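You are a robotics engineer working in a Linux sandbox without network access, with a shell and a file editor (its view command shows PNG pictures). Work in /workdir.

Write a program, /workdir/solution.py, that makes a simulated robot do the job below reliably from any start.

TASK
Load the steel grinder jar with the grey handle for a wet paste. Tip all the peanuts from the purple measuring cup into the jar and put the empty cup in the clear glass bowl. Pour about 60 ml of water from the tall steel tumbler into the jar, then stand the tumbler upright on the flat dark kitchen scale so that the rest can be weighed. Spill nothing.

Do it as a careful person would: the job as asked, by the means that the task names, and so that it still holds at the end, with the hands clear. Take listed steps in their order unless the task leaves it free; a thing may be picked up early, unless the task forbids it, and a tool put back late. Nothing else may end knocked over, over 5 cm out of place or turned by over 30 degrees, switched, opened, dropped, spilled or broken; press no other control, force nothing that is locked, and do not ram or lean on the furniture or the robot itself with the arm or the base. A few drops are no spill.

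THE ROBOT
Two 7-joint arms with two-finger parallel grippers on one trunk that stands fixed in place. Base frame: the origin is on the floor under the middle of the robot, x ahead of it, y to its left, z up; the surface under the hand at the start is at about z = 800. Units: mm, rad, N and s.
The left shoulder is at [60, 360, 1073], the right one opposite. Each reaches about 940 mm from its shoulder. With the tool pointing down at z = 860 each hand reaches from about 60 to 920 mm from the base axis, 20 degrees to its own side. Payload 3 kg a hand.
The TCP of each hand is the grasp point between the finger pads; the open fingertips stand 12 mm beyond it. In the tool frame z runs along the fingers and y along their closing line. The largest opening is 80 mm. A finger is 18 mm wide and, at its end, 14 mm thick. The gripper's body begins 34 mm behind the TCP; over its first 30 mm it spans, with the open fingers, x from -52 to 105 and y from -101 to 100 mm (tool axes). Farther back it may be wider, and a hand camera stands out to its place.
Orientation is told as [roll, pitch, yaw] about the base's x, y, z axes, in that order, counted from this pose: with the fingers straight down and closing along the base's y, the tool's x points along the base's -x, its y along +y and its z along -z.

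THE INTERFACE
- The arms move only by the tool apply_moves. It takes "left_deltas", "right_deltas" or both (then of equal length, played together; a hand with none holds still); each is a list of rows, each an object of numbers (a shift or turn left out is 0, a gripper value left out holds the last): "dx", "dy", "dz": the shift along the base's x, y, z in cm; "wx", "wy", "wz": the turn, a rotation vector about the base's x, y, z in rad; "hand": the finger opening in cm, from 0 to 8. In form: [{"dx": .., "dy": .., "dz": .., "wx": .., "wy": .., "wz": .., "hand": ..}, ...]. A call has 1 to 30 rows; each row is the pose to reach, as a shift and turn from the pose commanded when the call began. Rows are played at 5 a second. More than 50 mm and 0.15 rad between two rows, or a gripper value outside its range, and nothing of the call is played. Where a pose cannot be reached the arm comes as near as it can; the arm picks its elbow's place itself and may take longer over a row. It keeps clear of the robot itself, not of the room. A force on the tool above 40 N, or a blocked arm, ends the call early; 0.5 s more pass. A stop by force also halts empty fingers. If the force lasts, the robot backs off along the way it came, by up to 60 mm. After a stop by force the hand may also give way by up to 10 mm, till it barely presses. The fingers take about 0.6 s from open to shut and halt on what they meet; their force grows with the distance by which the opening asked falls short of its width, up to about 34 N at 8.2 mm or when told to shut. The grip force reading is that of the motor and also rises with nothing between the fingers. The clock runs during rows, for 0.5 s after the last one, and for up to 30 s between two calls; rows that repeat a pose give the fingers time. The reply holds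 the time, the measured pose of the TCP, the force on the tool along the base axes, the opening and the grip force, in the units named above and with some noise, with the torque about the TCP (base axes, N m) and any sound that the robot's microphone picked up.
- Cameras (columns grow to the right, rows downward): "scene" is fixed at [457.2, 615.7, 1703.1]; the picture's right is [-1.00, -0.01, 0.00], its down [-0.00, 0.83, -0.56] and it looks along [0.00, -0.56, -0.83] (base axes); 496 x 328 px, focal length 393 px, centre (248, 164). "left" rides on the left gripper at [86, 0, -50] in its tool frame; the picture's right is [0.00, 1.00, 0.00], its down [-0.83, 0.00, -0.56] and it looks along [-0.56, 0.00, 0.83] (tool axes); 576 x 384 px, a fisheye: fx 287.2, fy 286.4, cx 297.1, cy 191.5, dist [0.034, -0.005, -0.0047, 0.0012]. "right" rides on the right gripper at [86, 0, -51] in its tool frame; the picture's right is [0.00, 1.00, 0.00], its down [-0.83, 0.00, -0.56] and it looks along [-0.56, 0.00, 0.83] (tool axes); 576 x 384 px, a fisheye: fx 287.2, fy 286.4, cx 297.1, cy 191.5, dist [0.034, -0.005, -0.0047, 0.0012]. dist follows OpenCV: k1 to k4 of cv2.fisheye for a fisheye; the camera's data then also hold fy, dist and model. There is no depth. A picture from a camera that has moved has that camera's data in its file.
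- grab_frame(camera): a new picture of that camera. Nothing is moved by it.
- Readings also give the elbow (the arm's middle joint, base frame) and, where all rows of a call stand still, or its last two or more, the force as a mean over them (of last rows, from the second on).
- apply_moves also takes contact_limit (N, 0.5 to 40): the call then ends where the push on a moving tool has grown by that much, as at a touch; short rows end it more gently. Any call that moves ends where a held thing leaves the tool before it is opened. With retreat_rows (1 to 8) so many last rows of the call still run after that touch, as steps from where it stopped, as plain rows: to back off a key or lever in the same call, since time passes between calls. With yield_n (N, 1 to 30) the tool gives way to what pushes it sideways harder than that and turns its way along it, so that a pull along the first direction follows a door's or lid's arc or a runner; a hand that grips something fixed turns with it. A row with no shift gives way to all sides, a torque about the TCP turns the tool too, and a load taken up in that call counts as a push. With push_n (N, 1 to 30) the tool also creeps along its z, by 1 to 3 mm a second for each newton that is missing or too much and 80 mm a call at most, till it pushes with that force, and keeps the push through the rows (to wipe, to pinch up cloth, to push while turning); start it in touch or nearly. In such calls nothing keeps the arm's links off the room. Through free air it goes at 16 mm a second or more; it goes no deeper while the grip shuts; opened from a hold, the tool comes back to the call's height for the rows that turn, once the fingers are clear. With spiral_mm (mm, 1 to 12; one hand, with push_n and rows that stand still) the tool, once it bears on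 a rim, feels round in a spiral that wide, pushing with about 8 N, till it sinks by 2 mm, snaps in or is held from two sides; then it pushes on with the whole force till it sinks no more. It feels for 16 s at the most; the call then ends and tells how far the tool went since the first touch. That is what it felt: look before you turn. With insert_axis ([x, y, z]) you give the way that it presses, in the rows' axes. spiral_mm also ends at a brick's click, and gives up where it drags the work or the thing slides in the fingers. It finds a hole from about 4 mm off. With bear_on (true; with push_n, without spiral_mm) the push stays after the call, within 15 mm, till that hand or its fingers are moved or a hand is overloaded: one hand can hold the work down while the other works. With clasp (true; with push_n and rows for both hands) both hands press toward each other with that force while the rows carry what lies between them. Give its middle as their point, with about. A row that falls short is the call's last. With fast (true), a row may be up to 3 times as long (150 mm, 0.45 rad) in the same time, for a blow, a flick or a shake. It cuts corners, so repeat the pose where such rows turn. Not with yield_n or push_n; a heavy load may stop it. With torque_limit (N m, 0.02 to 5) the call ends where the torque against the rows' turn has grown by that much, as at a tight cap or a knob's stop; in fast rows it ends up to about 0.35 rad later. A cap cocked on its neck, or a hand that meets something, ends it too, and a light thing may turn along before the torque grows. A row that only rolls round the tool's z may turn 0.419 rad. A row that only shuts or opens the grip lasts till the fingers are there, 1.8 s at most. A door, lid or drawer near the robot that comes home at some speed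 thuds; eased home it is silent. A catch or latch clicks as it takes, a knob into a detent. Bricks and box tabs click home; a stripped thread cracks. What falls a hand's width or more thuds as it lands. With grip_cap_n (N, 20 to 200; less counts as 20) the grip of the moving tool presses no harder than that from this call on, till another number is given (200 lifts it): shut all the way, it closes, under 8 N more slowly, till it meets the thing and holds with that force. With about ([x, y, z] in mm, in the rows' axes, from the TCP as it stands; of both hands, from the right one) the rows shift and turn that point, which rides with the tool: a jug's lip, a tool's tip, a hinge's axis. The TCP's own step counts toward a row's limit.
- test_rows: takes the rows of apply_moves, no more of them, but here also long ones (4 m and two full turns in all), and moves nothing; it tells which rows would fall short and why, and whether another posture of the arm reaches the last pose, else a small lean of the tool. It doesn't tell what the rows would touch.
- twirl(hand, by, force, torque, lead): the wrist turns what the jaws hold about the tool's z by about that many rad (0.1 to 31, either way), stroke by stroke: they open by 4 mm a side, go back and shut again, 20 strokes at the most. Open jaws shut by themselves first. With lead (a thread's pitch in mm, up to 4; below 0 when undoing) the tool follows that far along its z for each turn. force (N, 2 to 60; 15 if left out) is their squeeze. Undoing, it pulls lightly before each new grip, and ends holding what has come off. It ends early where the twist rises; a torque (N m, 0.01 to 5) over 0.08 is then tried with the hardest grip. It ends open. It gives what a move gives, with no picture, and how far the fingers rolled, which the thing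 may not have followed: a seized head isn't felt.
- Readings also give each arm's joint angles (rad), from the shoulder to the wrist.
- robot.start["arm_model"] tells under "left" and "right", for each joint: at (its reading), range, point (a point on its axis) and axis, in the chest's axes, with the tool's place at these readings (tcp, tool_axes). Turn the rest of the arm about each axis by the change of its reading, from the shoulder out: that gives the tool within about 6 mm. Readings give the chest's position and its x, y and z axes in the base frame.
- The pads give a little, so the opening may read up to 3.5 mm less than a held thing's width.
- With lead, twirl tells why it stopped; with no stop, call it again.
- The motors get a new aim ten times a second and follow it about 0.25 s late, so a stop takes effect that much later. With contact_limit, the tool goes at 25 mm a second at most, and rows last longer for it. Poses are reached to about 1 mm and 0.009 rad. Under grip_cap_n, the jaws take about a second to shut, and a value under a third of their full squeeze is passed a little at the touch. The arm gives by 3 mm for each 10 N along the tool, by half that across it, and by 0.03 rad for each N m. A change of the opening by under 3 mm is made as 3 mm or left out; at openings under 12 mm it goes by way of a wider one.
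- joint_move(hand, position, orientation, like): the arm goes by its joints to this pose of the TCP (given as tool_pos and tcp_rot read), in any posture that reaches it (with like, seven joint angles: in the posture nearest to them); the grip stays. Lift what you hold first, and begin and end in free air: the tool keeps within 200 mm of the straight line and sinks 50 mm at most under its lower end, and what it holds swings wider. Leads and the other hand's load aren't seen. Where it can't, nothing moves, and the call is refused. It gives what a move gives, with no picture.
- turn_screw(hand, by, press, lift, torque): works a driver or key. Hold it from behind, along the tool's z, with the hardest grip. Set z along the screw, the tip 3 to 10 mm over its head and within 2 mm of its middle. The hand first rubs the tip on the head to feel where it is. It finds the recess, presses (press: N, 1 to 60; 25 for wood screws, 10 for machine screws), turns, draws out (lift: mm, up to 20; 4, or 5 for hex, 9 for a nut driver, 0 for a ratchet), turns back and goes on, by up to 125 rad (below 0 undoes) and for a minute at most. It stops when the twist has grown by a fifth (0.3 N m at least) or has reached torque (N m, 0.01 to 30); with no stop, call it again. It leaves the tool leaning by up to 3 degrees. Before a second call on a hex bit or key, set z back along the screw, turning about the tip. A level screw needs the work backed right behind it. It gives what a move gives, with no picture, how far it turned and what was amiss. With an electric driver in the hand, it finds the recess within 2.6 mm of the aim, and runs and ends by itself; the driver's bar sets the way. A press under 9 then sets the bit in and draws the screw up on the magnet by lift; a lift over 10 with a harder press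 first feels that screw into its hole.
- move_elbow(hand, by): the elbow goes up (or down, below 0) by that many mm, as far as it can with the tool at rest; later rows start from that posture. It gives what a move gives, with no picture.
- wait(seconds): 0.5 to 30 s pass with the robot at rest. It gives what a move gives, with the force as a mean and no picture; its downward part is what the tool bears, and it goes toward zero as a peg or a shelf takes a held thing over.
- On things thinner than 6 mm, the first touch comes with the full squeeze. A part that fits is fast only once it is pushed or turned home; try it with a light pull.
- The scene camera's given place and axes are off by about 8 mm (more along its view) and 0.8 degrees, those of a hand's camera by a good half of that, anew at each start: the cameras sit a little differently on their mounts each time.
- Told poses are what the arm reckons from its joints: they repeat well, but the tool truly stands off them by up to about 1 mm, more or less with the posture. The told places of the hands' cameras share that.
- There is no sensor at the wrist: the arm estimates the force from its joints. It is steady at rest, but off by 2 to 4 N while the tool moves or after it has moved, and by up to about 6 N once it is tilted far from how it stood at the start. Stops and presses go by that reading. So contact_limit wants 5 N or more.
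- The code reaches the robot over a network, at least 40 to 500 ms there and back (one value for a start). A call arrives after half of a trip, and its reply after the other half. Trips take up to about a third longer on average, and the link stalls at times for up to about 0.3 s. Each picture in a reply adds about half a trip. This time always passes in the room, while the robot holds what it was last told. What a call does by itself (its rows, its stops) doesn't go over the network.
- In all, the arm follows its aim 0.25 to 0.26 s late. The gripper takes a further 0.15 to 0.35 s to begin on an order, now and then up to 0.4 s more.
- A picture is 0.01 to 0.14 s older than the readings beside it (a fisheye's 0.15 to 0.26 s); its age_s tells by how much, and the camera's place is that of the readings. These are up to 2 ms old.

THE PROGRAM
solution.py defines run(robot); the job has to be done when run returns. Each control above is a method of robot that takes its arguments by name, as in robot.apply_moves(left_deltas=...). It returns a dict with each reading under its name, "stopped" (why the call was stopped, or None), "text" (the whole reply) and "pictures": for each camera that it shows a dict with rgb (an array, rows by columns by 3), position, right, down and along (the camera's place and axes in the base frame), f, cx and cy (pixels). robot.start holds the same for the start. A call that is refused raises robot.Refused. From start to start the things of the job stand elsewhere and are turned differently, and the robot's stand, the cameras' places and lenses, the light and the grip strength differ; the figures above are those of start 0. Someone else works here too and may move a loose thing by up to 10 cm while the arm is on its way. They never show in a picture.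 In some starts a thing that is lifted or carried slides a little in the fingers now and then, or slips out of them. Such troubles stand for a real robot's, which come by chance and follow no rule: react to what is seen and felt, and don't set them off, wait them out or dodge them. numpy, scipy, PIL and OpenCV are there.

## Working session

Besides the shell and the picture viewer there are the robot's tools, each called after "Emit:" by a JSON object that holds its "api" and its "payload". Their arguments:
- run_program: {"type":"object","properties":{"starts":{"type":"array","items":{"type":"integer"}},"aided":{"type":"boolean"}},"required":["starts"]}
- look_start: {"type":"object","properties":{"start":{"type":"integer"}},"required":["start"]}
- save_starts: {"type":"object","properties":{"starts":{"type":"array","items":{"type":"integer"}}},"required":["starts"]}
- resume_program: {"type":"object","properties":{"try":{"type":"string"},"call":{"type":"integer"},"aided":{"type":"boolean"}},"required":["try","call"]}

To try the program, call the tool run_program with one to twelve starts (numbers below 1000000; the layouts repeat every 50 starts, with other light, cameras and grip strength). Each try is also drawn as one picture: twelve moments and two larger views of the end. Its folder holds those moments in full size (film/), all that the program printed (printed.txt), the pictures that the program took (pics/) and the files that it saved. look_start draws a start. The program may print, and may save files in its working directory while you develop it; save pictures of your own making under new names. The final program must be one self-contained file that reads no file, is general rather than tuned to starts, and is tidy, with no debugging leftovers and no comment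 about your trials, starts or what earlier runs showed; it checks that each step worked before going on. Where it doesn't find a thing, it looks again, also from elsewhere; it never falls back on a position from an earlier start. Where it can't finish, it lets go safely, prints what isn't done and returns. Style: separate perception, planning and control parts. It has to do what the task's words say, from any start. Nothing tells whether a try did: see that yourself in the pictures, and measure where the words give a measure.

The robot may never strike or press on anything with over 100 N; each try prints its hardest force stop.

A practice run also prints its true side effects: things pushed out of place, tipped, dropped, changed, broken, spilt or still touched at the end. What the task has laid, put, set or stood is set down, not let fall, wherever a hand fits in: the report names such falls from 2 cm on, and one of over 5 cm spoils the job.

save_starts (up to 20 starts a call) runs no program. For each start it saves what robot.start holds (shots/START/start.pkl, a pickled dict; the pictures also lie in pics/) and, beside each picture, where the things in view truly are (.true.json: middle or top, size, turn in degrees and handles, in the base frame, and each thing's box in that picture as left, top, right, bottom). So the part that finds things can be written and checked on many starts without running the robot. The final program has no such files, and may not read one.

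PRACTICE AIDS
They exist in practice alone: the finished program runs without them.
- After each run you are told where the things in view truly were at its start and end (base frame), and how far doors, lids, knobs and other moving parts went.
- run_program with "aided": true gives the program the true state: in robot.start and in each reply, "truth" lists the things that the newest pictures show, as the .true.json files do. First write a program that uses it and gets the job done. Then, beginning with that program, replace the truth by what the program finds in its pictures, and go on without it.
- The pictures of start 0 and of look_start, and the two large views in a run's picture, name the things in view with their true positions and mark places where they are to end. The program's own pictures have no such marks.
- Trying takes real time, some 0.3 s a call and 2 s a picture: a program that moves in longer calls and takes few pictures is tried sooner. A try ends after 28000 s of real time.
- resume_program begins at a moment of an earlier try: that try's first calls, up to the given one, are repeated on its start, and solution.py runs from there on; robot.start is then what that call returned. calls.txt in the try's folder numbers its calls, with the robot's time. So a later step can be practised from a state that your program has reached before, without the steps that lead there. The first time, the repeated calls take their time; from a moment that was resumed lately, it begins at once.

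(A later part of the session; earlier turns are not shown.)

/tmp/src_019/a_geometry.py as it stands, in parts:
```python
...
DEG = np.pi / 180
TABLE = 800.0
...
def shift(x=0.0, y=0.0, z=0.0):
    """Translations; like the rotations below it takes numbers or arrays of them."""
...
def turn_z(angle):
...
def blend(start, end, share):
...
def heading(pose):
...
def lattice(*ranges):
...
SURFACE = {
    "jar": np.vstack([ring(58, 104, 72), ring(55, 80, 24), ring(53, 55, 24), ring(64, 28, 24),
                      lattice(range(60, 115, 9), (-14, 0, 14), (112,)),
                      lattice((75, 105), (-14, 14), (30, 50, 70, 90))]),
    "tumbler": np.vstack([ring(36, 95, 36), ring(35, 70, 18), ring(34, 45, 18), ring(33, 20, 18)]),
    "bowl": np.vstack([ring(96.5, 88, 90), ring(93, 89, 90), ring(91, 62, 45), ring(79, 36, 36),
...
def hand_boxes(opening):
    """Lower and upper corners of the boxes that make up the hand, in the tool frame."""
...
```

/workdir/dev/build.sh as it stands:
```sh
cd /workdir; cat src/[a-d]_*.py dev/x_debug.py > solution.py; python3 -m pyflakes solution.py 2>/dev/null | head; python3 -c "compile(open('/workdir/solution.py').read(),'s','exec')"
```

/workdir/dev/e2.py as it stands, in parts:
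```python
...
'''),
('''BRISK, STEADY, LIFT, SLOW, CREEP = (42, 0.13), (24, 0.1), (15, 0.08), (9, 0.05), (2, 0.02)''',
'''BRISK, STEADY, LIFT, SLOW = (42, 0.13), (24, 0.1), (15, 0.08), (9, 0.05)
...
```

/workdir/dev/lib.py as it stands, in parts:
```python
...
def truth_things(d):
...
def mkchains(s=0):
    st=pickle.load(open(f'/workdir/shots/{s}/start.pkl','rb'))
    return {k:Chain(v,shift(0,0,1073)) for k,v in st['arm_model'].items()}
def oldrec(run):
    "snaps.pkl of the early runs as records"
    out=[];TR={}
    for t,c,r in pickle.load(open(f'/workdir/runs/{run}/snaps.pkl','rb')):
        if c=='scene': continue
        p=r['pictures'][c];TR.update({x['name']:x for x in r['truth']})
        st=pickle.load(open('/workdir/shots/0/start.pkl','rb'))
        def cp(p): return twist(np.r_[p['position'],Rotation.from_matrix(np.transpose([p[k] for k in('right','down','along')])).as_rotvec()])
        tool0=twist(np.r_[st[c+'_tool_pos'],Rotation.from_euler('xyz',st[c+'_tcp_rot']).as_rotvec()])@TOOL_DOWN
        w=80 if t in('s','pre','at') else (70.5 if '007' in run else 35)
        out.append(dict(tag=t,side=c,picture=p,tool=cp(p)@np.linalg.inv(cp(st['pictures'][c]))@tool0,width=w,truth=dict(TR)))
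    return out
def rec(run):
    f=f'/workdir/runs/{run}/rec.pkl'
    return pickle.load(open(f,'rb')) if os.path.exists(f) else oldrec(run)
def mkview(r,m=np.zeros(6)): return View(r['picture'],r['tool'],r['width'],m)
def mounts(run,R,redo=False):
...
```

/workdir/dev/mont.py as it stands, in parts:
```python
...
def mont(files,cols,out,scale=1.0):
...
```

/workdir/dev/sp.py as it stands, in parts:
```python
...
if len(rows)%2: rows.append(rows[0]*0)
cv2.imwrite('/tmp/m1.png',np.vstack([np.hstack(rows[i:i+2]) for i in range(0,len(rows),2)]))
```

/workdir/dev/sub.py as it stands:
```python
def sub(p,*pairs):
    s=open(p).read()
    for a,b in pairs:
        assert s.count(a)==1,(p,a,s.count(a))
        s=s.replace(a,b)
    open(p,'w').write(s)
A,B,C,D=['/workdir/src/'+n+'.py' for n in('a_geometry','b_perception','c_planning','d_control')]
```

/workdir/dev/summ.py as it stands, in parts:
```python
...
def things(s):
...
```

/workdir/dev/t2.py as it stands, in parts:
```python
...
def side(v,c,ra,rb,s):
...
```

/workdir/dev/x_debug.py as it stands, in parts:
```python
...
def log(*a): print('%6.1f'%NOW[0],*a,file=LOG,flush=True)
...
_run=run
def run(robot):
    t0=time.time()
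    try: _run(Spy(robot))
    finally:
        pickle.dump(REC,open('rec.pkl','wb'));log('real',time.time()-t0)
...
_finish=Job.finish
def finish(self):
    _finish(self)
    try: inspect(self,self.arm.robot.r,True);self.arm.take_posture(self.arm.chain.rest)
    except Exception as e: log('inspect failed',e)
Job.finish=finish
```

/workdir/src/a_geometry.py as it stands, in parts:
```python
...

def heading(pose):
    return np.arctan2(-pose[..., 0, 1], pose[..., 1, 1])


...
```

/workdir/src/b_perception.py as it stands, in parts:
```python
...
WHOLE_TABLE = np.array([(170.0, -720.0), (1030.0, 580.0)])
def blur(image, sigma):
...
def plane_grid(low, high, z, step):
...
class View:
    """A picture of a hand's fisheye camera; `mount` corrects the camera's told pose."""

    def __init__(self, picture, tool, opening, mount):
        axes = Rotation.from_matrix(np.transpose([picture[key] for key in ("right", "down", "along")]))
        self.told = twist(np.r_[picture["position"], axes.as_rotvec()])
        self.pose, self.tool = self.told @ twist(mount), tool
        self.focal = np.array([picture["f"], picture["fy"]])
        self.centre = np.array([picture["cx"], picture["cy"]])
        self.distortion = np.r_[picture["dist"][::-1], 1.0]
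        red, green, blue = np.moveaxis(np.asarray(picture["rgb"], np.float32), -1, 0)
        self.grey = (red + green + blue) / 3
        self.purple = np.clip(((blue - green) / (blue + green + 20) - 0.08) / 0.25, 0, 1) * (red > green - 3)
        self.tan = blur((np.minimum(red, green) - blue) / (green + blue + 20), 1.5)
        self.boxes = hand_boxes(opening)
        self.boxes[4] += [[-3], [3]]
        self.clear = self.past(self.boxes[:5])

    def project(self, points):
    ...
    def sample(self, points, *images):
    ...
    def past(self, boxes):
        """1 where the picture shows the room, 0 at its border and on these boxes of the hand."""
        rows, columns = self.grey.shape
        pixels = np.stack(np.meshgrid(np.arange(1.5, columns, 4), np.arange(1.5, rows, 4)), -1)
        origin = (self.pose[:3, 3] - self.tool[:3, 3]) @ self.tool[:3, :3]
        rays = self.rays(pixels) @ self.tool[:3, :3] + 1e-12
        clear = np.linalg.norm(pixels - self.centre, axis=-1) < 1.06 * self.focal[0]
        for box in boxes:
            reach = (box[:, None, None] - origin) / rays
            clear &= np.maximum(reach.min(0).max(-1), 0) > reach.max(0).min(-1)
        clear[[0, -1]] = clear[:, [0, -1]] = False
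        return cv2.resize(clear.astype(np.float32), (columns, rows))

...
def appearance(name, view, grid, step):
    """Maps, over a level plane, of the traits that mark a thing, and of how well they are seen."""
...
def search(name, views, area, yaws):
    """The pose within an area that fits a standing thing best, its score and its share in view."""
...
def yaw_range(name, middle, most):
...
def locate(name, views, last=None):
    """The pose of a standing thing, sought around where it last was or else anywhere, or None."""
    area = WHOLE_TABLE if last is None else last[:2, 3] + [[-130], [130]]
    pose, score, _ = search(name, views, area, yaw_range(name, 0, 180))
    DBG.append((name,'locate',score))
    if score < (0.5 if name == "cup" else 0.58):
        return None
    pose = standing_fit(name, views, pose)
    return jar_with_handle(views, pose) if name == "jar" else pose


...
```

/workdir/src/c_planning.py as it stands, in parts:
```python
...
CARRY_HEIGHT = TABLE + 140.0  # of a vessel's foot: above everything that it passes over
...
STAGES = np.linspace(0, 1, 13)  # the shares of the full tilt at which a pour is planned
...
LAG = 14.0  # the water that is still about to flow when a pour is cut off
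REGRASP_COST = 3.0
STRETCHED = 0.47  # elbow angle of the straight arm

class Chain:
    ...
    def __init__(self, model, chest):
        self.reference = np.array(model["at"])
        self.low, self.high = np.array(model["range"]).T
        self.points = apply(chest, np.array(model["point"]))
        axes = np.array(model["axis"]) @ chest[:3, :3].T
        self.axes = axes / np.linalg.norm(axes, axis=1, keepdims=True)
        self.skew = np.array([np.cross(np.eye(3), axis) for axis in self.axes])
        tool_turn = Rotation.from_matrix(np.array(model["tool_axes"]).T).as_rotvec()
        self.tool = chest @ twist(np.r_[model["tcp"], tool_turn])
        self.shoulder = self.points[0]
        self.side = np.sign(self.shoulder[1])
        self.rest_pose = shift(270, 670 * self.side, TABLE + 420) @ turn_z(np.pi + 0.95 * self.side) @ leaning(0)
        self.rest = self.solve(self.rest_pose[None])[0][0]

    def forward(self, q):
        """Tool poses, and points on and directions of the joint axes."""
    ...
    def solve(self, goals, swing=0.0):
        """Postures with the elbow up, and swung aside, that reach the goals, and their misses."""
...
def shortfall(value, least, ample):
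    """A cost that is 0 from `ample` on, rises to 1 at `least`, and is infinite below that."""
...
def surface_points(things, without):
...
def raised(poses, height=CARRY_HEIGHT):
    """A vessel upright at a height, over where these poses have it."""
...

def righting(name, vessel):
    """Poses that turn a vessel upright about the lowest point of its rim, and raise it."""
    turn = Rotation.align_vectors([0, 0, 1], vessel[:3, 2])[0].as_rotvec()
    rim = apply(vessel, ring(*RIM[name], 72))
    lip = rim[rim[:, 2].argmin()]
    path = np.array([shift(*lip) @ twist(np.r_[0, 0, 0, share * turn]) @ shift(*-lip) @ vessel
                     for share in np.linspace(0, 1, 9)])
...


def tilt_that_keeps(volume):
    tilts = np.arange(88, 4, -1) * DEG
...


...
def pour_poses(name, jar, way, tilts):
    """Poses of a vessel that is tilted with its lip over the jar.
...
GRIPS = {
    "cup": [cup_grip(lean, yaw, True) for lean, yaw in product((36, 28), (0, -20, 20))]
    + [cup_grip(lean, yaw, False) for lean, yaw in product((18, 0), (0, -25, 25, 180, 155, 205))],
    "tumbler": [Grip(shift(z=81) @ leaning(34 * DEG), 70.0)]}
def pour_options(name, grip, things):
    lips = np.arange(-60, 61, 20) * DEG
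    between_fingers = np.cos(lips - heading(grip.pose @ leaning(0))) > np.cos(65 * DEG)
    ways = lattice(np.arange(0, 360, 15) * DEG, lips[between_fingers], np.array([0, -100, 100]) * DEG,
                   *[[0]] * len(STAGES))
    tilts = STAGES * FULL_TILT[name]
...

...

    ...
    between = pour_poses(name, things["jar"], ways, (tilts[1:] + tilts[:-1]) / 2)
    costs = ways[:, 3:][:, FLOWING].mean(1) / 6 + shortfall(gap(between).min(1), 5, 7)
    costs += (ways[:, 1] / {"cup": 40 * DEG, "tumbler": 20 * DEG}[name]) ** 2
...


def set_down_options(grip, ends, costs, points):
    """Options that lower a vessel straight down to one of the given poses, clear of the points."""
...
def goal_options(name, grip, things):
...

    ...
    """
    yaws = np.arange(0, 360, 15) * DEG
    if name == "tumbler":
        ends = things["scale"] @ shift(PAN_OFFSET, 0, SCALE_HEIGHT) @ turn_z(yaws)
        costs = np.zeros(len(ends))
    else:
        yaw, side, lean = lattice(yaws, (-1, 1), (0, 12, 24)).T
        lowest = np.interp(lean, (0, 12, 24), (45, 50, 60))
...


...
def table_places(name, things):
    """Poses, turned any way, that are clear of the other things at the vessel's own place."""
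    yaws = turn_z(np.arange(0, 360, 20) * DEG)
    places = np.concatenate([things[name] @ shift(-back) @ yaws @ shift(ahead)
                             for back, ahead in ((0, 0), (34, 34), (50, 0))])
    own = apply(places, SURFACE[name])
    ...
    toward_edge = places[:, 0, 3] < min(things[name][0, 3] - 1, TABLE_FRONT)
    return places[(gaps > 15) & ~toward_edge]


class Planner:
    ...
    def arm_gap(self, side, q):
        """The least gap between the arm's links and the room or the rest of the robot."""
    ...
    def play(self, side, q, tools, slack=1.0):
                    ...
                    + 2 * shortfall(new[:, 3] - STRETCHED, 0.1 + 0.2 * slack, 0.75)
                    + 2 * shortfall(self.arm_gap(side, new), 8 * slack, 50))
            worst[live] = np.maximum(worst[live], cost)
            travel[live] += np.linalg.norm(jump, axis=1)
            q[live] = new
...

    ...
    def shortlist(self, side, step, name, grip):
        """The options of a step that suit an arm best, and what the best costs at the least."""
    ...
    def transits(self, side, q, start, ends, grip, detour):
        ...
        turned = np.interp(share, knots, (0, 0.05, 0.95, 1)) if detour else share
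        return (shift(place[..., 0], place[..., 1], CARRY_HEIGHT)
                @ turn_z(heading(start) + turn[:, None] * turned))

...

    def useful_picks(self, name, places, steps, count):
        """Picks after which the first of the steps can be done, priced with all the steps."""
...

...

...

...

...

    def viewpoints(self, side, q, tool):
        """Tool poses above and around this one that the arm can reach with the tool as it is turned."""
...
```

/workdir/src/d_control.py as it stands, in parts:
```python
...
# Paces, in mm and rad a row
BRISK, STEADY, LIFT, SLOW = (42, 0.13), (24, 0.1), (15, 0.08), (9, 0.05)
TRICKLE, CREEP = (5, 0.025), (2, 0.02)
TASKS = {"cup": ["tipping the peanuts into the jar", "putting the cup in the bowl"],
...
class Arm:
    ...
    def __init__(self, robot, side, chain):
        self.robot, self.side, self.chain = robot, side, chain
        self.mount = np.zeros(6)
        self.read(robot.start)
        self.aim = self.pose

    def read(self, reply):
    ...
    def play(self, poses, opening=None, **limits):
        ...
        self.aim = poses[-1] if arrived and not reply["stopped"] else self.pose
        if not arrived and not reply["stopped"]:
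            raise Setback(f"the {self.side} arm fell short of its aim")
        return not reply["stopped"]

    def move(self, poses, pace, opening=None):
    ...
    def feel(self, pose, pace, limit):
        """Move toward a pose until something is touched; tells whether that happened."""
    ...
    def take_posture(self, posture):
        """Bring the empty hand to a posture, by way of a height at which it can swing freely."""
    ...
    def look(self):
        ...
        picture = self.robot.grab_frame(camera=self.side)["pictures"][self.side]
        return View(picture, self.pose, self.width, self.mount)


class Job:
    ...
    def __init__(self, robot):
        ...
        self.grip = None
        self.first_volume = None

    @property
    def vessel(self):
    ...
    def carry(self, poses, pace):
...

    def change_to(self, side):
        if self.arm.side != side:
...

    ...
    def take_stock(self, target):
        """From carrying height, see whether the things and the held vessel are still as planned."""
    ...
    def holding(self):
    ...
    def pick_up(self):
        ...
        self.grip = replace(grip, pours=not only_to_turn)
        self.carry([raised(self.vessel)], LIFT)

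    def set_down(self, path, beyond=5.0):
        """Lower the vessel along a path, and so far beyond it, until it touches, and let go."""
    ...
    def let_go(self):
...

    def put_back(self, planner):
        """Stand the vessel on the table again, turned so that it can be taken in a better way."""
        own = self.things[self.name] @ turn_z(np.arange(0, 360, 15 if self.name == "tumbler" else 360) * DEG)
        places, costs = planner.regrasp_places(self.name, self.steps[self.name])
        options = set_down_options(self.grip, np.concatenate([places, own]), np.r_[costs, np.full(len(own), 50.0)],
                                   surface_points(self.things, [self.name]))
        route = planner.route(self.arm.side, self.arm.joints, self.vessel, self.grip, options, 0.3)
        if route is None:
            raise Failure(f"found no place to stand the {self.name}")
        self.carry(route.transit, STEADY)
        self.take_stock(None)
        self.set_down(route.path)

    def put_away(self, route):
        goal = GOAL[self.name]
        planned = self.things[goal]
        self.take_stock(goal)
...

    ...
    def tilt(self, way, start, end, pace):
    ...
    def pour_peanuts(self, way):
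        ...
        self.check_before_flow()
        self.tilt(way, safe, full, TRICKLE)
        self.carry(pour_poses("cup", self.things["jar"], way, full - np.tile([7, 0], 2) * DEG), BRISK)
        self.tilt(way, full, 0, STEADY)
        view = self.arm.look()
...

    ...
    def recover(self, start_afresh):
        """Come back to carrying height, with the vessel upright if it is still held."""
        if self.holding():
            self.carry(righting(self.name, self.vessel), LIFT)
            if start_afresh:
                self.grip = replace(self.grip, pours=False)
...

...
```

```bash
cd /workdir/dev && grep -h "locate \['cup" ../runs/0{16,19,20,21,22}*/log.txt | sed -E 's/.*locate, ([0-9.]+).*/\1/' | sort | tr '\n' ' '; echo; for n in jar tumbler bowl scale; do grep -h "locate \['$n" ../runs/0{16,19,20,21,22}*/log.txt | sed -E 's/.*locate, ([-0-9.]+).*/\1/' | sort | head -8| tr '\n' ' '; echo $n; done; cat > t35.py <<'EOF'
from lib import *
R=rec('022_start56');M={r['side']:r['mount'] for r in R[6:]}
cup=truth_things(R[5]['truth'])['cup'];I=[]
G=plane_grid(cup[:2,3]-[110,60],cup[:2,3]+[60,120],833,1.0)
for r in R[:6]:
    v=mkview(r,M[r['side']]);rgb=r['picture']['rgb']
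    im=np.stack(v.sample(G,*[rgb[...,k].astype(np.float32) for k in (2,1,0)]),-1).astype(np.uint8)
    p,w=appearance('cup',v,G,1.0)
    I.append(np.vstack([im,np.repeat((p[0]*255).astype(np.uint8)[...,None],3,-1),np.repeat((w*127).astype(np.uint8)[...,None],3,-1)]))
    print(search('cup',[v],cup[:2,3]+[[-9],[9]],[heading(cup)])[1:])
cv2.imwrite('/tmp/m1.png',np.hstack(I))
EOF
python3 t35.py
```

```text
0.50 0.54 0.60 0.60 0.61 0.61 0.62 0.62 0.62 0.63 0.63 0.63 0.64 0.64 0.65 0.65 0.66 0.66 0.67 0.67 0.67 0.67 0.67 0.67 0.67 0.68 0.68 0.68 0.69 0.69 0.69 0.69 0.70 0.71 0.71 0.72 0.73 0.75 0.78 0.79 0.80 0.81 0.86 0.87 0.88 0.89 0.91 
0.66 0.69 0.70 0.71 0.72 0.73 0.74 0.74 jar
0.70 0.71 0.73 0.75 0.75 0.75 0.75 0.76 tumbler
0.55 0.58 0.67 0.67 0.68 0.68 0.68 0.68 bowl
0.68 0.69 0.72 0.75 0.75 0.77 0.77 0.78 scale
(np.float64(0.35985136089688785), np.float64(0.9954858009964997))
(np.float64(0.6474429406506821), np.float64(1.0))
(np.float64(0.43814416386458976), np.float64(0.5743159949250627))
(np.float64(0.2286067349603961), np.float64(0.154058628449886))
(np.float64(0.5472074517037006), np.float64(0.7144481723274694))
(np.float64(0.0), np.float64(-1.8286519204457756e-18))
```

View /tmp/m1.png

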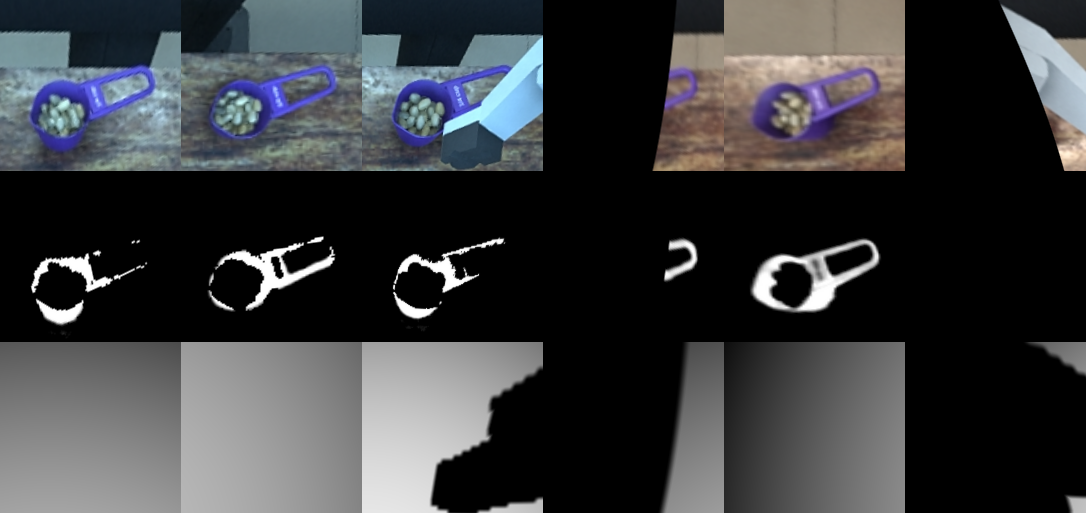

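Emit:
{"api": "save_starts", "payload": {"starts": [100,101,102,103,104,105,106,107,108,109,110,111,112,113,114,115,116,117,118,119]}}

```text
shots/100: start.pkl, pics/000_scene.true.json, pics/000_right.true.json, pics/000_left.true.json
shots/101: start.pkl, pics/000_scene.true.json, pics/000_right.true.json, pics/000_left.true.json
shots/102: start.pkl, pics/000_scene.true.json, pics/000_right.true.json, pics/000_left.true.json
shots/103: start.pkl, pics/000_scene.true.json, pics/000_right.true.json, pics/000_left.true.json
shots/104: start.pkl, pics/000_scene.true.json, pics/000_right.true.json, pics/000_left.true.json
shots/105: start.pkl, pics/000_scene.true.json, pics/000_right.true.json, pics/000_left.true.json
shots/106: start.pkl, pics/000_scene.true.json, pics/000_right.true.json, pics/000_left.true.json
shots/107: start.pkl, pics/000_scene.true.json, pics/000_right.true.json, pics/000_left.true.json
shots/108: start.pkl, pics/000_scene.true.json, pics/000_right.true.json, pics/000_left.true.json
shots/109: start.pkl, pics/000_scene.true.json, pics/000_right.true.json, pics/000_left.true.json
shots/110: start.pkl, pics/000_scene.true.json, pics/000_right.true.json, pics/000_left.true.json
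shots/111: start.pkl, pics/000_scene.true.json, pics/000_right.true.json, pics/000_left.true.json
shots/112: start.pkl, pics/000_scene.true.json, pics/000_right.true.json, pics/000_left.true.json
shots/113: start.pkl, pics/000_scene.true.json, pics/000_right.true.json, pics/000_left.true.json
shots/114: start.pkl, pics/000_scene.true.json, pics/000_right.true.json, pics/000_left.true.json
shots/115: start.pkl, pics/000_scene.true.json, pics/000_right.true.json, pics/000_left.true.json
shots/116: start.pkl, pics/000_scene.true.json, pics/000_right.true.json, pics/000_left.true.json
shots/117: start.pkl, pics/000_scene.true.json, pics/000_right.true.json, pics/000_left.true.json
shots/118: start.pkl, pics/000_scene.true.json, pics/000_right.true.json, pics/000_left.true.json
shots/119: start.pkl, pics/000_scene.true.json, pics/000_right.true.json, pics/000_left.true.json
```

Emit:
{"api": "save_starts", "payload": {"starts": [150,151,152,153,154,155,156,157,158,159,160,161,162,163,164,165,166,167,168,169]}}

```text
shots/150: start.pkl, pics/000_scene.true.json, pics/000_right.true.json, pics/000_left.true.json
shots/151: start.pkl, pics/000_scene.true.json, pics/000_right.true.json, pics/000_left.true.json
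shots/152: start.pkl, pics/000_scene.true.json, pics/000_right.true.json, pics/000_left.true.json
shots/153: start.pkl, pics/000_scene.true.json, pics/000_right.true.json, pics/000_left.true.json
shots/154: start.pkl, pics/000_scene.true.json, pics/000_right.true.json, pics/000_left.true.json
shots/155: start.pkl, pics/000_scene.true.json, pics/000_right.true.json, pics/000_left.true.json
shots/156: start.pkl, pics/000_scene.true.json, pics/000_right.true.json, pics/000_left.true.json
shots/157: start.pkl, pics/000_scene.true.json, pics/000_right.true.json, pics/000_left.true.json
shots/158: start.pkl, pics/000_scene.true.json, pics/000_right.true.json, pics/000_left.true.json
shots/159: start.pkl, pics/000_scene.true.json, pics/000_right.true.json, pics/000_left.true.json
shots/160: start.pkl, pics/000_scene.true.json, pics/000_right.true.json, pics/000_left.true.json
shots/161: start.pkl, pics/000_scene.true.json, pics/000_right.true.json, pics/000_left.true.json
shots/162: start.pkl, pics/000_scene.true.json, pics/000_right.true.json, pics/000_left.true.json
shots/163: start.pkl, pics/000_scene.true.json, pics/000_right.true.json, pics/000_left.true.json
shots/164: start.pkl, pics/000_scene.true.json, pics/000_right.true.json, pics/000_left.true.json
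shots/165: start.pkl, pics/000_scene.true.json, pics/000_right.true.json, pics/000_left.true.json
shots/166: start.pkl, pics/000_scene.true.json, pics/000_right.true.json, pics/000_left.true.json
shots/167: start.pkl, pics/000_scene.true.json, pics/000_right.true.json, pics/000_left.true.json
shots/168: start.pkl, pics/000_scene.true.json, pics/000_right.true.json, pics/000_left.true.json
shots/169: start.pkl, pics/000_scene.true.json, pics/000_right.true.json, pics/000_left.true.json
```

```bash
cd /workdir/dev && ls ../shots | tr '\n' ' '; cat > t36.py <<'EOF'
from lib import *
I=[]
for s in list(range(100,120))+list(range(150,170)):
    st=pickle.load(open(f'/workdir/shots/{s}/start.pkl','rb'))
    for side in('left','right'):
        im=np.ascontiguousarray(st['pictures'][side]['rgb'][...,::-1]);cv2.putText(im,f'{s}{side[0]}',(60,70),0,2.5,(0,255,255),5);I.append(im)
mont(I,10,'/tmp/m1.png',.21)
EOF
python3 t36.py
```

```text
0 1 10 100 101 102 103 104 105 106 107 108 109 11 110 111 112 113 114 115 116 117 118 119 12 13 14 15 150 151 152 153 154 155 156 157 158 159 16 160 161 162 163 164 165 166 167 168 169 17 18 19 2 3 4 5 6 7 8 9 
```

View /tmp/m1.png

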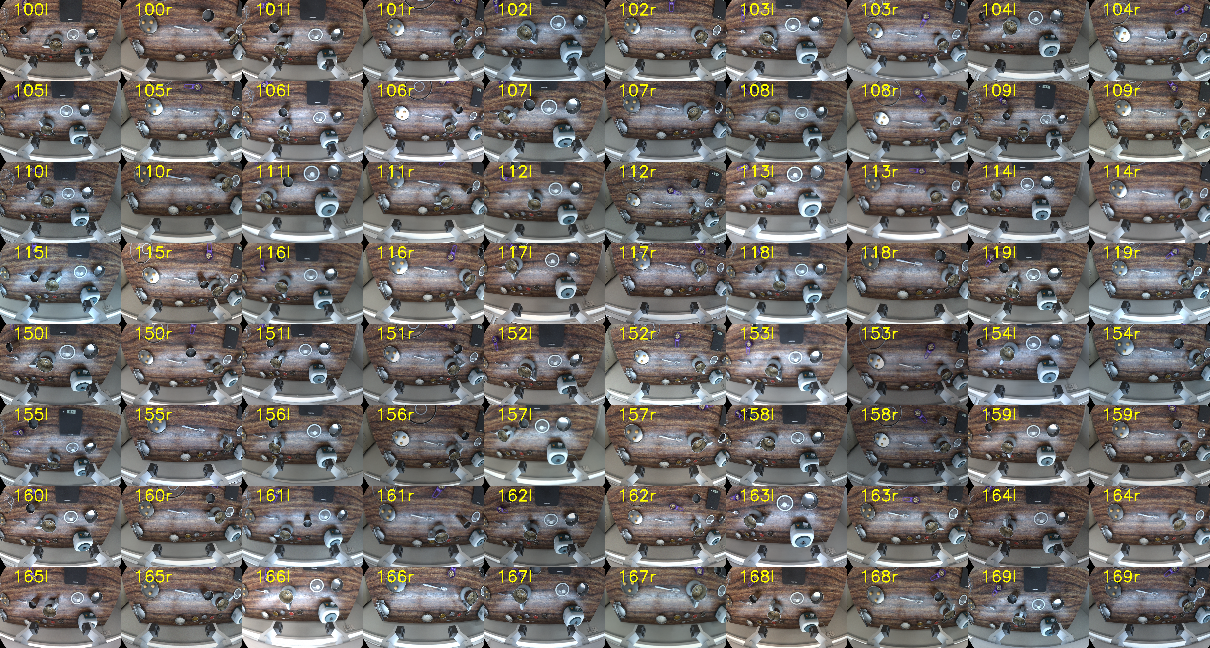

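```bash
cd /workdir/dev && cat > t37.py <<'EOF'
from lib import *
runs=sorted(d.split('/')[-1] for d in glob.glob('/workdir/runs/0[12]*') if os.path.exists(d+'/rec.pkl') and d.split('/')[-1]>'016')
rows=[];seen=set()
def ch(px): m=np.median(px,0)+1e-3;return np.log(m[[0,2]]/m[1])
for run in runs:
    s=run.split('start')[1]
    if s in seen: continue
    seen.add(s);R=rec(run)
    for side in('left','right'):
        W=[];Tb=[];Cp=[]
        for r in [r for r in R if r['side']==side][:3]:
            v=mkview(r);rgb=r['picture']['rgb'].astype(float)
            hand=(v.clear<.1)&(v.past([])>.9)
            px=rgb[hand];g=px.mean(1);px=px[(g>np.percentile(g,60))&(px.max(1)<250)]
            W.append(np.r_[ch(px),np.median(px),np.mean(rgb[hand].max(1)>=250)]);Tb.append(np.r_[ch(rgb[v.clear>.9]),np.median(rgb[v.clear>.9])])
            m=(rgb[...,2]-rgb[...,1])/(rgb[...,2]+rgb[...,1]+20)>.27;Cp.append(rgb[ndimage.binary_erosion(m)])
        Cp=np.vstack(Cp)
        if len(Cp)>50: rows.append(np.r_[int(s),np.mean(W,0),np.std(W,0)[:2],np.mean(Tb,0),ch(Cp)])
A=np.array(rows);np.set_printoptions(precision=3)
print('s white(rg,bg,lvl,sat) sd(2) table(rg,bg,lvl) cup(rg,bg)');print(A.mean(0));print(A.std(0));print(A.min(0));print(A.max(0));print(A[A[:,0]==56])
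print('cup-white',(A[:,10:12]-A[:,1:3]).std(0),'cup-table',(A[:,10:12]-A[:,7:9]).std(0),'table-white',(A[:,7:9]-A[:,1:3]).std(0))
E=[]
for s in list(range(100,120))+list(range(150,170)):
    st=pickle.load(open(f'/workdir/shots/{s}/start.pkl','rb'))
    for side in('left','right'):
        rgb=st['pictures'][side]['rgb'][30:250,100:476].astype(float);g=rgb.mean(-1)
        E.append((f'{s}{side[0]}',*ch(rgb.reshape(-1,3)),np.median(g),np.median(np.abs(rgb[...,2]-rgb[...,1]-blur(rgb[...,2]-rgb[...,1],1.5))),np.mean(np.abs(blur(g,.7)-blur(g,1.2)))/np.mean(np.abs(blur(g,2)-blur(g,4)))))
for k,n in enumerate(('rg','bg','lvl','noise','sharp'),1):
    E.sort(key=lambda e:e[k]);print(n,[(e[0],round(float(e[k]),2)) for e in E[:3]+E[39:40]+E[-3:]])
EOF
python3 t37.py
```

```text
s white(rg,bg,lvl,sat) sd(2) table(rg,bg,lvl) cup(rg,bg)
[ 28.581  -0.055   0.048 184.038   0.018   0.02    0.02    0.155  -0.074  93.806   0.329   0.926]
[25.345  0.042  0.024 13.011  0.035  0.007  0.004  0.045  0.026  9.987  0.069  0.068]
[  0.     -0.329   0.012 143.333   0.      0.004   0.009  -0.134  -0.116  69.333   0.      0.812]
[ 69.      0.01    0.183 217.      0.167   0.034   0.029   0.213   0.07  123.333   0.518   1.099]
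[[ 56.     -0.053   0.029 198.667   0.016   0.018   0.015   0.173  -0.109  95.333   0.283   0.849]
 [ 56.     -0.329   0.183 189.      0.167   0.02    0.016  -0.134   0.07  103.333   0.      1.087]]
cup-white [0.045 0.067] cup-table [0.045 0.067] table-white [0.01  0.008]
rg [('115l', -0.02), ('102l', 0.03), ('154l', 0.04), ('153r', 0.11), ('168l', 0.18), ('100r', 0.18), ('100l', 0.19)]
bg [('168l', -0.12), ('109r', -0.1), ('168r', -0.08), ('160r', -0.04), ('154r', 0.02), ('115l', 0.03), ('154l', 0.03)]
lvl [('158r', 75.0), ('162l', 75.33), ('164l', 80.0), ('154r', 99.67), ('115r', 123.67), ('153l', 125.33), ('166l', 137.0)]
noise [('157l', 0.62), ('113r', 0.62), ('112l', 0.65), ('106r', 0.84), ('112r', 1.22), ('152r', 1.23), ('162r', 1.24)]
sharp [('157l', 0.31), ('111l', 0.34), ('112l', 0.34), ('104r', 0.5), ('102r', 0.61), ('112r', 0.62), ('155r', 0.62)]
```

```bash
cd /workdir/dev && cat > e8.py <<'EOF'
from sub import *
sub(B,
('''    """A picture of a hand's fisheye camera; `mount` corrects the camera's told pose."""

    def __init__(self, picture, tool, opening, mount):''','''    """A picture of a hand's fisheye camera.

    `mount` corrects the camera's told pose. `white` is the colour that the camera gives to the
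    hand's white parts; if it is not known yet, it is taken from this picture.
    """

    def __init__(self, picture, tool, opening, mount, white):'''),
('''        red, green, blue = np.moveaxis(np.asarray(picture["rgb"], np.float32), -1, 0)
        self.grey = (red + green + blue) / 3
        self.purple = np.clip(((blue - green) / (blue + green + 20) - 0.08) / 0.25, 0, 1) * (red > green - 3)
        self.tan = blur((np.minimum(red, green) - blue) / (green + blue + 20), 1.5)
        self.boxes = hand_boxes(opening)
        self.boxes[4] += [[-3], [3]]
        self.clear = self.past(self.boxes[:5])
''','''        self.size = picture["rgb"].shape[1::-1]
        self.boxes = hand_boxes(opening)
        self.boxes[4] += [[-3], [3]]
        self.clear = self.past(self.boxes[:5])
        rgb = np.asarray(picture["rgb"], np.float32)
        self.white = self.hand_colour(rgb) if white is None else white
        red, green, blue = np.moveaxis(rgb * self.white.mean() / self.white, -1, 0)
        self.grey = (red + green + blue) / 3
        self.purple = np.clip(((blue - green) / (blue + green + 20) - 0.06) / 0.25, 0, 1) * (red > green - 3)
        self.tan = blur((np.minimum(red, green) - blue) / (green + blue + 20), 1.5)

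    def hand_colour(self, rgb):
        hand = rgb[(self.past([]) - self.clear > 0.9) & (rgb.max(-1) < 250)]
        return np.median(hand[hand.sum(1) >= np.percentile(hand.sum(1), 70)], 0) + 1
'''),
('''        rows, columns = self.grey.shape
        pixels = np.stack(np.meshgrid(np.arange(1.5, columns, 4), np.arange(1.5, rows, 4)), -1)
''','''        pixels = np.stack(np.meshgrid(*(np.arange(1.5, count, 4) for count in self.size)), -1)
'''),
("(columns, rows))","self.size)"))
sub(D,
("        self.mount = np.zeros(6)\n","        self.mount, self.white = np.zeros(6), None\n"),
('''        return View(picture, self.pose, self.width, self.mount)
''','''        view = View(picture, self.pose, self.width, self.mount, self.white)
        self.white = view.white
        return view
'''))
sub('/workdir/dev/lib.py',("View(r['picture'],r['tool'],r['width'],m)","View(r['picture'],r['tool'],r['width'],m,r.get('white'))"),
("    return pickle.load(open(f,'rb')) if os.path.exists(f) else oldrec(run)","""    R=pickle.load(open(f,'rb')) if os.path.exists(f) else oldrec(run);W={}
    for r in R:
        if r['side'] not in W: W[r['side']]=mkview(r).white
        r['white']=W[r['side']]
    return R
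def allruns(lo='016'):
    return sorted(d.split('/')[-1] for d in glob.glob('/workdir/runs/0*') if os.path.exists(d+'/rec.pkl') and d.split('/')[-1]>lo)"""))
EOF
python3 e8.py; cat > t38.py <<'EOF'
"true and false peaks of the survey"
from lib import *
seen=set();runs=[]
for run in allruns():
    if run.split('start')[1] not in seen: seen.add(run.split('start')[1]);runs.append(run)
for run in runs[int(sys.argv[1])::2]:
    R=rec(run)[:6];M=mounts(run,R);V=[mkview(r,M[r['side']]) for r in R];T=truth_things(R[5]['truth']);o=[]
    for n in SURFACE:
        c=T[n][:2,3];g=60;(x0,y0),(x1,y1)=WHOLE_TABLE;Y=yaw_range(n,0,180)[::2 if n=='scale' else 1]
        p,s,_=search(n,V,c+[[-20],[20]],yaw_range(n,0,180))
        F=[search(n,V,np.array(a),Y) for a in ([(x0,y0),(x1,c[1]-g)],[(x0,c[1]+g),(x1,y1)])]
        f=max(F,key=lambda f:f[1]);o.append('%s %.2f/%.2f'%(n[0],s,f[1])+(str(f[0][:2,3].round().astype(int)) if f[1]>s-.15 else ''))
    print(run,*o,flush=True)
EOF
(timeout 570 python3 t38.py 0 > /tmp/a.txt & timeout 570 python3 t38.py 1 > /tmp/b.txt; wait); cat /tmp/a.txt /tmp/b.txt | sed 's/_start/_/'
```

```text
016_0 j 0.88/0.48 t 0.72/0.20 b 0.81/0.34 c 0.68/0.17 s 0.83/0.44
016_2 j 0.80/0.44 t 0.70/0.27 b 0.67/0.32 c 0.78/0.16 s 0.76/0.42
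016_4 j 0.83/0.42 t 0.70/0.29 b 0.68/0.34 c 0.67/0.34 s 0.83/0.53
019_1 j 0.80/0.41 t 0.71/0.20 b 0.87/0.32 c 0.60/0.36 s 0.84/0.47
019_16 j 0.84/0.46 t 0.75/0.22 b 0.78/0.33 c 0.68/0.15 s 0.84/0.46
019_5 j 0.73/0.52 t 0.79/0.25 b 0.84/0.27 c 0.65/0.37 s 0.80/0.43
020_17 j 0.67/0.39 t 0.71/0.24 b 0.68/0.27 c 0.59/0.36 s 0.79/0.35
021_50 j 0.88/0.45 t 0.73/0.26 b 0.82/0.32 c 0.66/0.17 s 0.85/0.50
021_57 j 0.80/0.44 t 0.78/0.24 b 0.78/0.36 c 0.62/0.35 s 0.79/0.47
021_64 j 0.80/0.40 t 0.69/0.29 b 0.77/0.33 c 0.62/0.37 s 0.85/0.51
021_67 j 0.70/0.36 t 0.68/0.34 b 0.69/0.34 c 0.63/0.38 s 0.81/0.37
022_11 j 0.77/0.36 t 0.77/0.24 b 0.59/0.31 c 0.67/0.32 s 0.81/0.34
022_13 j 0.85/0.40 t 0.74/0.28 b 0.79/0.32 c 0.70/0.38 s 0.68/0.35
022_51 j 0.82/0.40 t 0.68/0.18 b 0.88/0.32 c 0.66/0.37 s 0.85/0.48
022_56 j 0.83/0.49 t 0.62/0.24 b 0.87/0.33 c 0.66/0.38 s 0.86/0.45
022_8 j 0.81/0.52 t 0.71/0.27 b 0.74/0.39 c 0.72/0.34 s 0.84/0.45
016_10 j 0.80/0.36 t 0.68/0.32 b 0.84/0.31 c 0.68/0.39 s 0.80/0.34
016_3 j 0.84/0.51 t 0.79/0.26 b 0.82/0.32 c 0.64/0.23 s 0.86/0.47
016_6 j 0.83/0.51 t 0.62/0.21 b 0.84/0.32 c 0.61/0.35 s 0.86/0.43
019_14 j 0.84/0.43 t 0.70/0.31 b 0.81/0.35 c 0.66/0.38 s 0.82/0.47
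019_18 j 0.77/0.43 t 0.65/0.30 b 0.79/0.34 c 0.64/0.32 s 0.83/0.47
019_7 j 0.80/0.43 t 0.79/0.27 b 0.81/0.39 c 0.63/0.36 s 0.80/0.48
020_9 j 0.85/0.50 t 0.68/0.25 b 0.83/0.31 c 0.68/0.35 s 0.84/0.46
021_55 j 0.73/0.50 t 0.78/0.25 b 0.85/0.33 c 0.64/0.37 s 0.78/0.44
021_59 j 0.86/0.51 t 0.65/0.26 b 0.84/0.32 c 0.69/0.36 s 0.85/0.47
021_66 j 0.83/0.46 t 0.76/0.24 b 0.74/0.32 c 0.68/0.15 s 0.80/0.41
021_69 j 0.79/0.40 t 0.74/0.19 b 0.85/0.32 c 0.71/0.35 s 0.74/0.49
022_12 j 0.71/0.44 t 0.66/0.32 b 0.87/0.29 c 0.69/0.37 s 0.71/0.39
022_15 j 0.81/0.42 t 0.77/0.29 b 0.72/0.35 c 0.59/0.16 s 0.82/0.45
022_53 j 0.86/0.53 t 0.78/0.25 b 0.84/0.27 c 0.66/0.21 s 0.85/0.48
022_68 j 0.80/0.43 t 0.67/0.28 b 0.79/0.32 c 0.66/0.33 s 0.73/0.48
```

```bash
cd /workdir/dev && cat > e9.py <<'EOF'
from sub import *
import re
sub(A,('''def heading(pose):''','''def pose_gap(poses, pose):
    """How far poses are from one pose, in place and in turn together."""
    return np.linalg.norm((poses - pose) * [100, 100, 100, 1], axis=(-2, -1))


def heading(pose):'''))
sub(B,('''(0.5 if name == "cup" else 0.58)''','''(0.58 if name in ("jar", "scale") else 0.47)'''))
s=open(C).read()
a=s.index('def righting(');b=s.index('def tilt_that_keeps')
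s=s[:a]+s[b:]
a=s.index('    def useful_picks(');b=s.index('    def viewpoints(')
s=s[:a]+'''    def pouring_picks(self, name, places, steps):
        """The picks that may do for the steps, the most promising first."""
        def estimate(pick):
            return price(pick, [self.shortlist(pick.side, step, name, pick.grip)[1] for step in steps])

        picks = self.picks(name, places, [grip for grip in GRIPS[name] if grip.pours])
        return sorted((pick for pick in picks if np.isfinite(estimate(pick))), key=estimate)

    def rehearse(self, name, pick, steps):
        """What a pick and the steps after it cost when they are played one after the other."""
        q, start, costs = pick.posture, raised(pick.vessel), []
        for step in steps:
            route = self.route(pick.side, q, start, pick.grip, self.shortlist(pick.side, step, name, pick.grip)[0])
            costs.append(route.cost if route else np.inf)
            if not route:
                break
            q, start = route.posture, route.path[0]
        return price(pick, costs)

    def regrasp_places(self, name, steps):
        """Places on the table, and what the steps cost from each; a place that is of no use costs much."""
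        places = table_places(name, self.things)
        costs, tries = np.full(len(places), USELESS), np.zeros(len(places))
        for pick in self.pouring_picks(name, places, steps) if name == "cup" else ():
            k = pose_gap(places, pick.vessel).argmin()
            if costs[k] == USELESS and tries[k] < 2:
                costs[k] = min(self.rehearse(name, pick, steps), USELESS)
                tries[k] += 1
        return places, costs

    def best_pick(self, name, steps):
        """How to take a vessel for the steps that are left, and whether only to turn it first."""
        place = self.things[name] @ turn_z(YAWS if name == "tumbler" else YAWS[:1])
        rehearsed = ((self.rehearse(name, pick, steps), pick, False) for pick in self.pouring_picks(name, place, steps))
        choices = list(islice((choice for choice in rehearsed if choice[0] < USELESS), 6))
        if name == "cup" and all(cost > REGRASP_COST + 3 for cost, _, _ in choices):
            places = self.regrasp_places(name, steps)
            for pick in self.picks(name, place, GRIPS[name])[:10]:
                options = set_down_options(pick.grip, *places, surface_points(self.things, [name]))
                route = self.route(pick.side, pick.posture, raised(pick.vessel), pick.grip, options)
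                if route and route.cost < USELESS:
                    choices.append((REGRASP_COST + pick.cost + route.cost, pick, True))
        return min(choices, key=lambda choice: choice[0], default=(np.inf, None, False))[1:]

'''+s[b:]
open(C,'w').write(s)
sub(C,
("REGRASP_COST = 3.0\n","YAWS = np.arange(0, 360, 15) * DEG\nREGRASP_COST = 3.0\nUSELESS = 100.0\n"),
("ways = lattice(np.arange(0, 360, 15) * DEG, lips[between_fingers], np.array([0, -100, 100]) * DEG,\n                   *[[0]] * len(STAGES))",
 "ways = lattice(YAWS, lips[between_fingers], np.array([0, -100, 100]) * DEG, *[[0]] * len(STAGES))"),
(".mean(1) / 6 +",".mean(1) / 3.5 +"),
("    yaws = np.arange(0, 360, 15) * DEG\n    if name","    if name"),
("@ turn_z(yaws)\n        costs","@ turn_z(YAWS)\n        costs"),("lattice(yaws, (-1, 1)","lattice(YAWS, (-1, 1)"),
('''    yaws = turn_z(np.arange(0, 360, 20) * DEG)
    places = np.concatenate([things[name] @ shift(-back) @ yaws @ shift(ahead)
                             for back, ahead in ((0, 0), (34, 34), (50, 0))])''',
'''    if name == "tumbler":
        return things[name] @ turn_z(YAWS)
    places = np.concatenate([things[name] @ shift(-back) @ turn_z(YAWS) @ shift(ahead)
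                             for back, ahead in ((0, 0), (34, 34), (50, 0))])'''),
("    return places[(gaps > 15) & ~toward_edge]\n","""    return places[(gaps >= min(gaps[0], 15)) & ~toward_edge]


def price(pick, costs):
    \"\"\"Of a pick with its steps; for a later step that is too awkward the vessel can be taken anew.\"\"\"
    return pick.cost + costs[0] + sum(min(cost, REGRASP_COST + 1) for cost in costs[1:])
"""),
('''        if name == "tumbler":
            places = (places[:, None] @ turn_z(np.arange(0, 360, 15) * DEG)).reshape(-1, 4, 4)
''',''),
('''        return (shift(place[..., 0], place[..., 1], CARRY_HEIGHT)
                @ turn_z(heading(start) + turn[:, None] * turned))''',
'''        righting = np.array([blend(np.linalg.inv(raised(start)) @ start, np.eye(4), min(4 * done, 1)) for done in share])
        return (shift(place[..., 0], place[..., 1], CARRY_HEIGHT)
                @ turn_z(heading(start) + turn[:, None] * turned) @ righting)'''),
('''                    + 2 * shortfall(self.arm_gap(side, new), 8 * slack, 50))
''','''                    + 2 * shortfall(self.arm_gap(side, new), 8 * slack, 50)
                    + sum(4.0 * (pose_gap(goals[live], pose) < 70) for pose in chain.missed))
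'''),
('''        self.rest = self.solve(self.rest_pose[None])[0][0]
''','''        self.rest = self.solve(self.rest_pose[None])[0][0]
        self.missed = []  # tool poses that the arm has fallen short of
'''))
s=open(D).read()
a=s.index('    def put_back(');b=s.index('    def put_away(')
s=s[:a]+'''    def put_back(self, planner):
        """Stand the vessel on the table again, if possible turned so that it can be taken in a better way."""
        options = set_down_options(self.grip, *planner.regrasp_places(self.name, self.steps[self.name]),
                                   surface_points(self.things, [self.name]))
        route = planner.route(self.arm.side, self.arm.joints, self.vessel, self.grip, options, 0.3)
        transit, path = (route.transit, route.path) if route else self.way_home()
        self.travel(transit, path)
        self.take_stock(None)
        self.set_down(path)

    def way_home(self):
        """The carries since the vessel was picked up, backward, and its path down to the table."""
        transit = np.array(self.trail[::-1]) @ np.linalg.inv(self.grip.pose)
        return transit, raised(transit[-1], np.array([CARRY_HEIGHT] * 3 + [TABLE]))

'''+s[b:]
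a=s.index('    def finish(');b=s.index('def run(robot)')
s=s[:a]+'''    def finish(self):
        """Stand whatever is still held where it was picked up, and take the hand clear."""
        if self.holding():
            self.recover(False)
            transit, path = self.way_home()
            self.carry([*transit, shift(z=25) @ path[-1]], LIFT)
            self.arm.feel(shift(z=-10) @ path[-1] @ self.grip.pose, CREEP, 6)
            self.let_go()
        self.arm.take_posture(self.arm.chain.rest)


'''+s[b:]
open(D,'w').write(s)
sub(D,
('''        if not arrived and not reply["stopped"]:
''','''        if not arrived and not reply["stopped"]:
            self.chain.missed.append(poses[-1])
'''),
('''        self.first_volume = None

''','''        self.trail = []  # the tool's poses at carrying height since the vessel was picked up
        self.way_in = []  # its poses in the motion under way
        self.first_volume = None

'''),
('''    def change_to(self, side):''','''    def travel(self, transit, path):
        """Carry the vessel to the start of a path, and keep note of the way back."""
        self.way_in = [self.arm.aim, *(transit @ self.grip.pose)]
        self.carry(transit, STEADY)
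        self.trail += self.way_in
        self.way_in = [self.arm.aim, *(shift(z=8) @ path[1:] @ self.grip.pose)]

    def change_to(self, side):'''),
('''        self.carry([raised(self.vessel)], LIFT)
''','''        self.trail = [raised(self.vessel) @ grip.pose]
        self.way_in = self.trail[:]
        arm.move(self.way_in, LIFT)
'''),
("        self.carry(route.transit, STEADY)\n        if steps","        self.travel(route.transit, route.path)\n        if steps"),
('''        """Come back to carrying height, with the vessel upright if it is still held."""
        if self.holding():
            self.carry(righting(self.name, self.vessel), LIFT)
''','''        """Come back to carrying height; a vessel that is still held goes back the way it came."""
        if self.holding():
            reached = pose_gap(np.array(self.way_in), self.arm.pose).argmin()
            self.arm.move(self.way_in[reached::-1], LIFT)
'''),
('''        self.tilt(way, safe, full, TRICKLE)
        self.carry(pour_poses("cup", self.things["jar"], way, full - np.tile([7, 0], 2) * DEG), BRISK)
''','''        self.tilt(way, safe, full, SLOW)
        self.carry(pour_poses("cup", self.things["jar"], way, full - np.tile([7, 0], 2) * DEG), BRISK)
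'''),
('''BRISK, STEADY, LIFT, SLOW = (42, 0.13), (24, 0.1), (15, 0.08), (9, 0.05)
TRICKLE, CREEP = (5, 0.025), (2, 0.02)''','''BRISK, STEADY, LIFT, SLOW, CREEP = (42, 0.13), (24, 0.1), (15, 0.08), (9, 0.05), (2, 0.02)'''))
EOF
python3 e9.py; sh build.sh; (timeout 1500 python3 tp.py 0 10 > /tmp/a.txt 2>&1 & timeout 1500 python3 tp.py 10 20 > /tmp/b.txt 2>&1; wait); cat /tmp/a.txt /tmp/b.txt | sed 's/lean//g; s/yaw//g'
```

```text
Still running in the background as job /tmp/bash_jobs.1000/8fcf4aedd016 (pid 6318).
```

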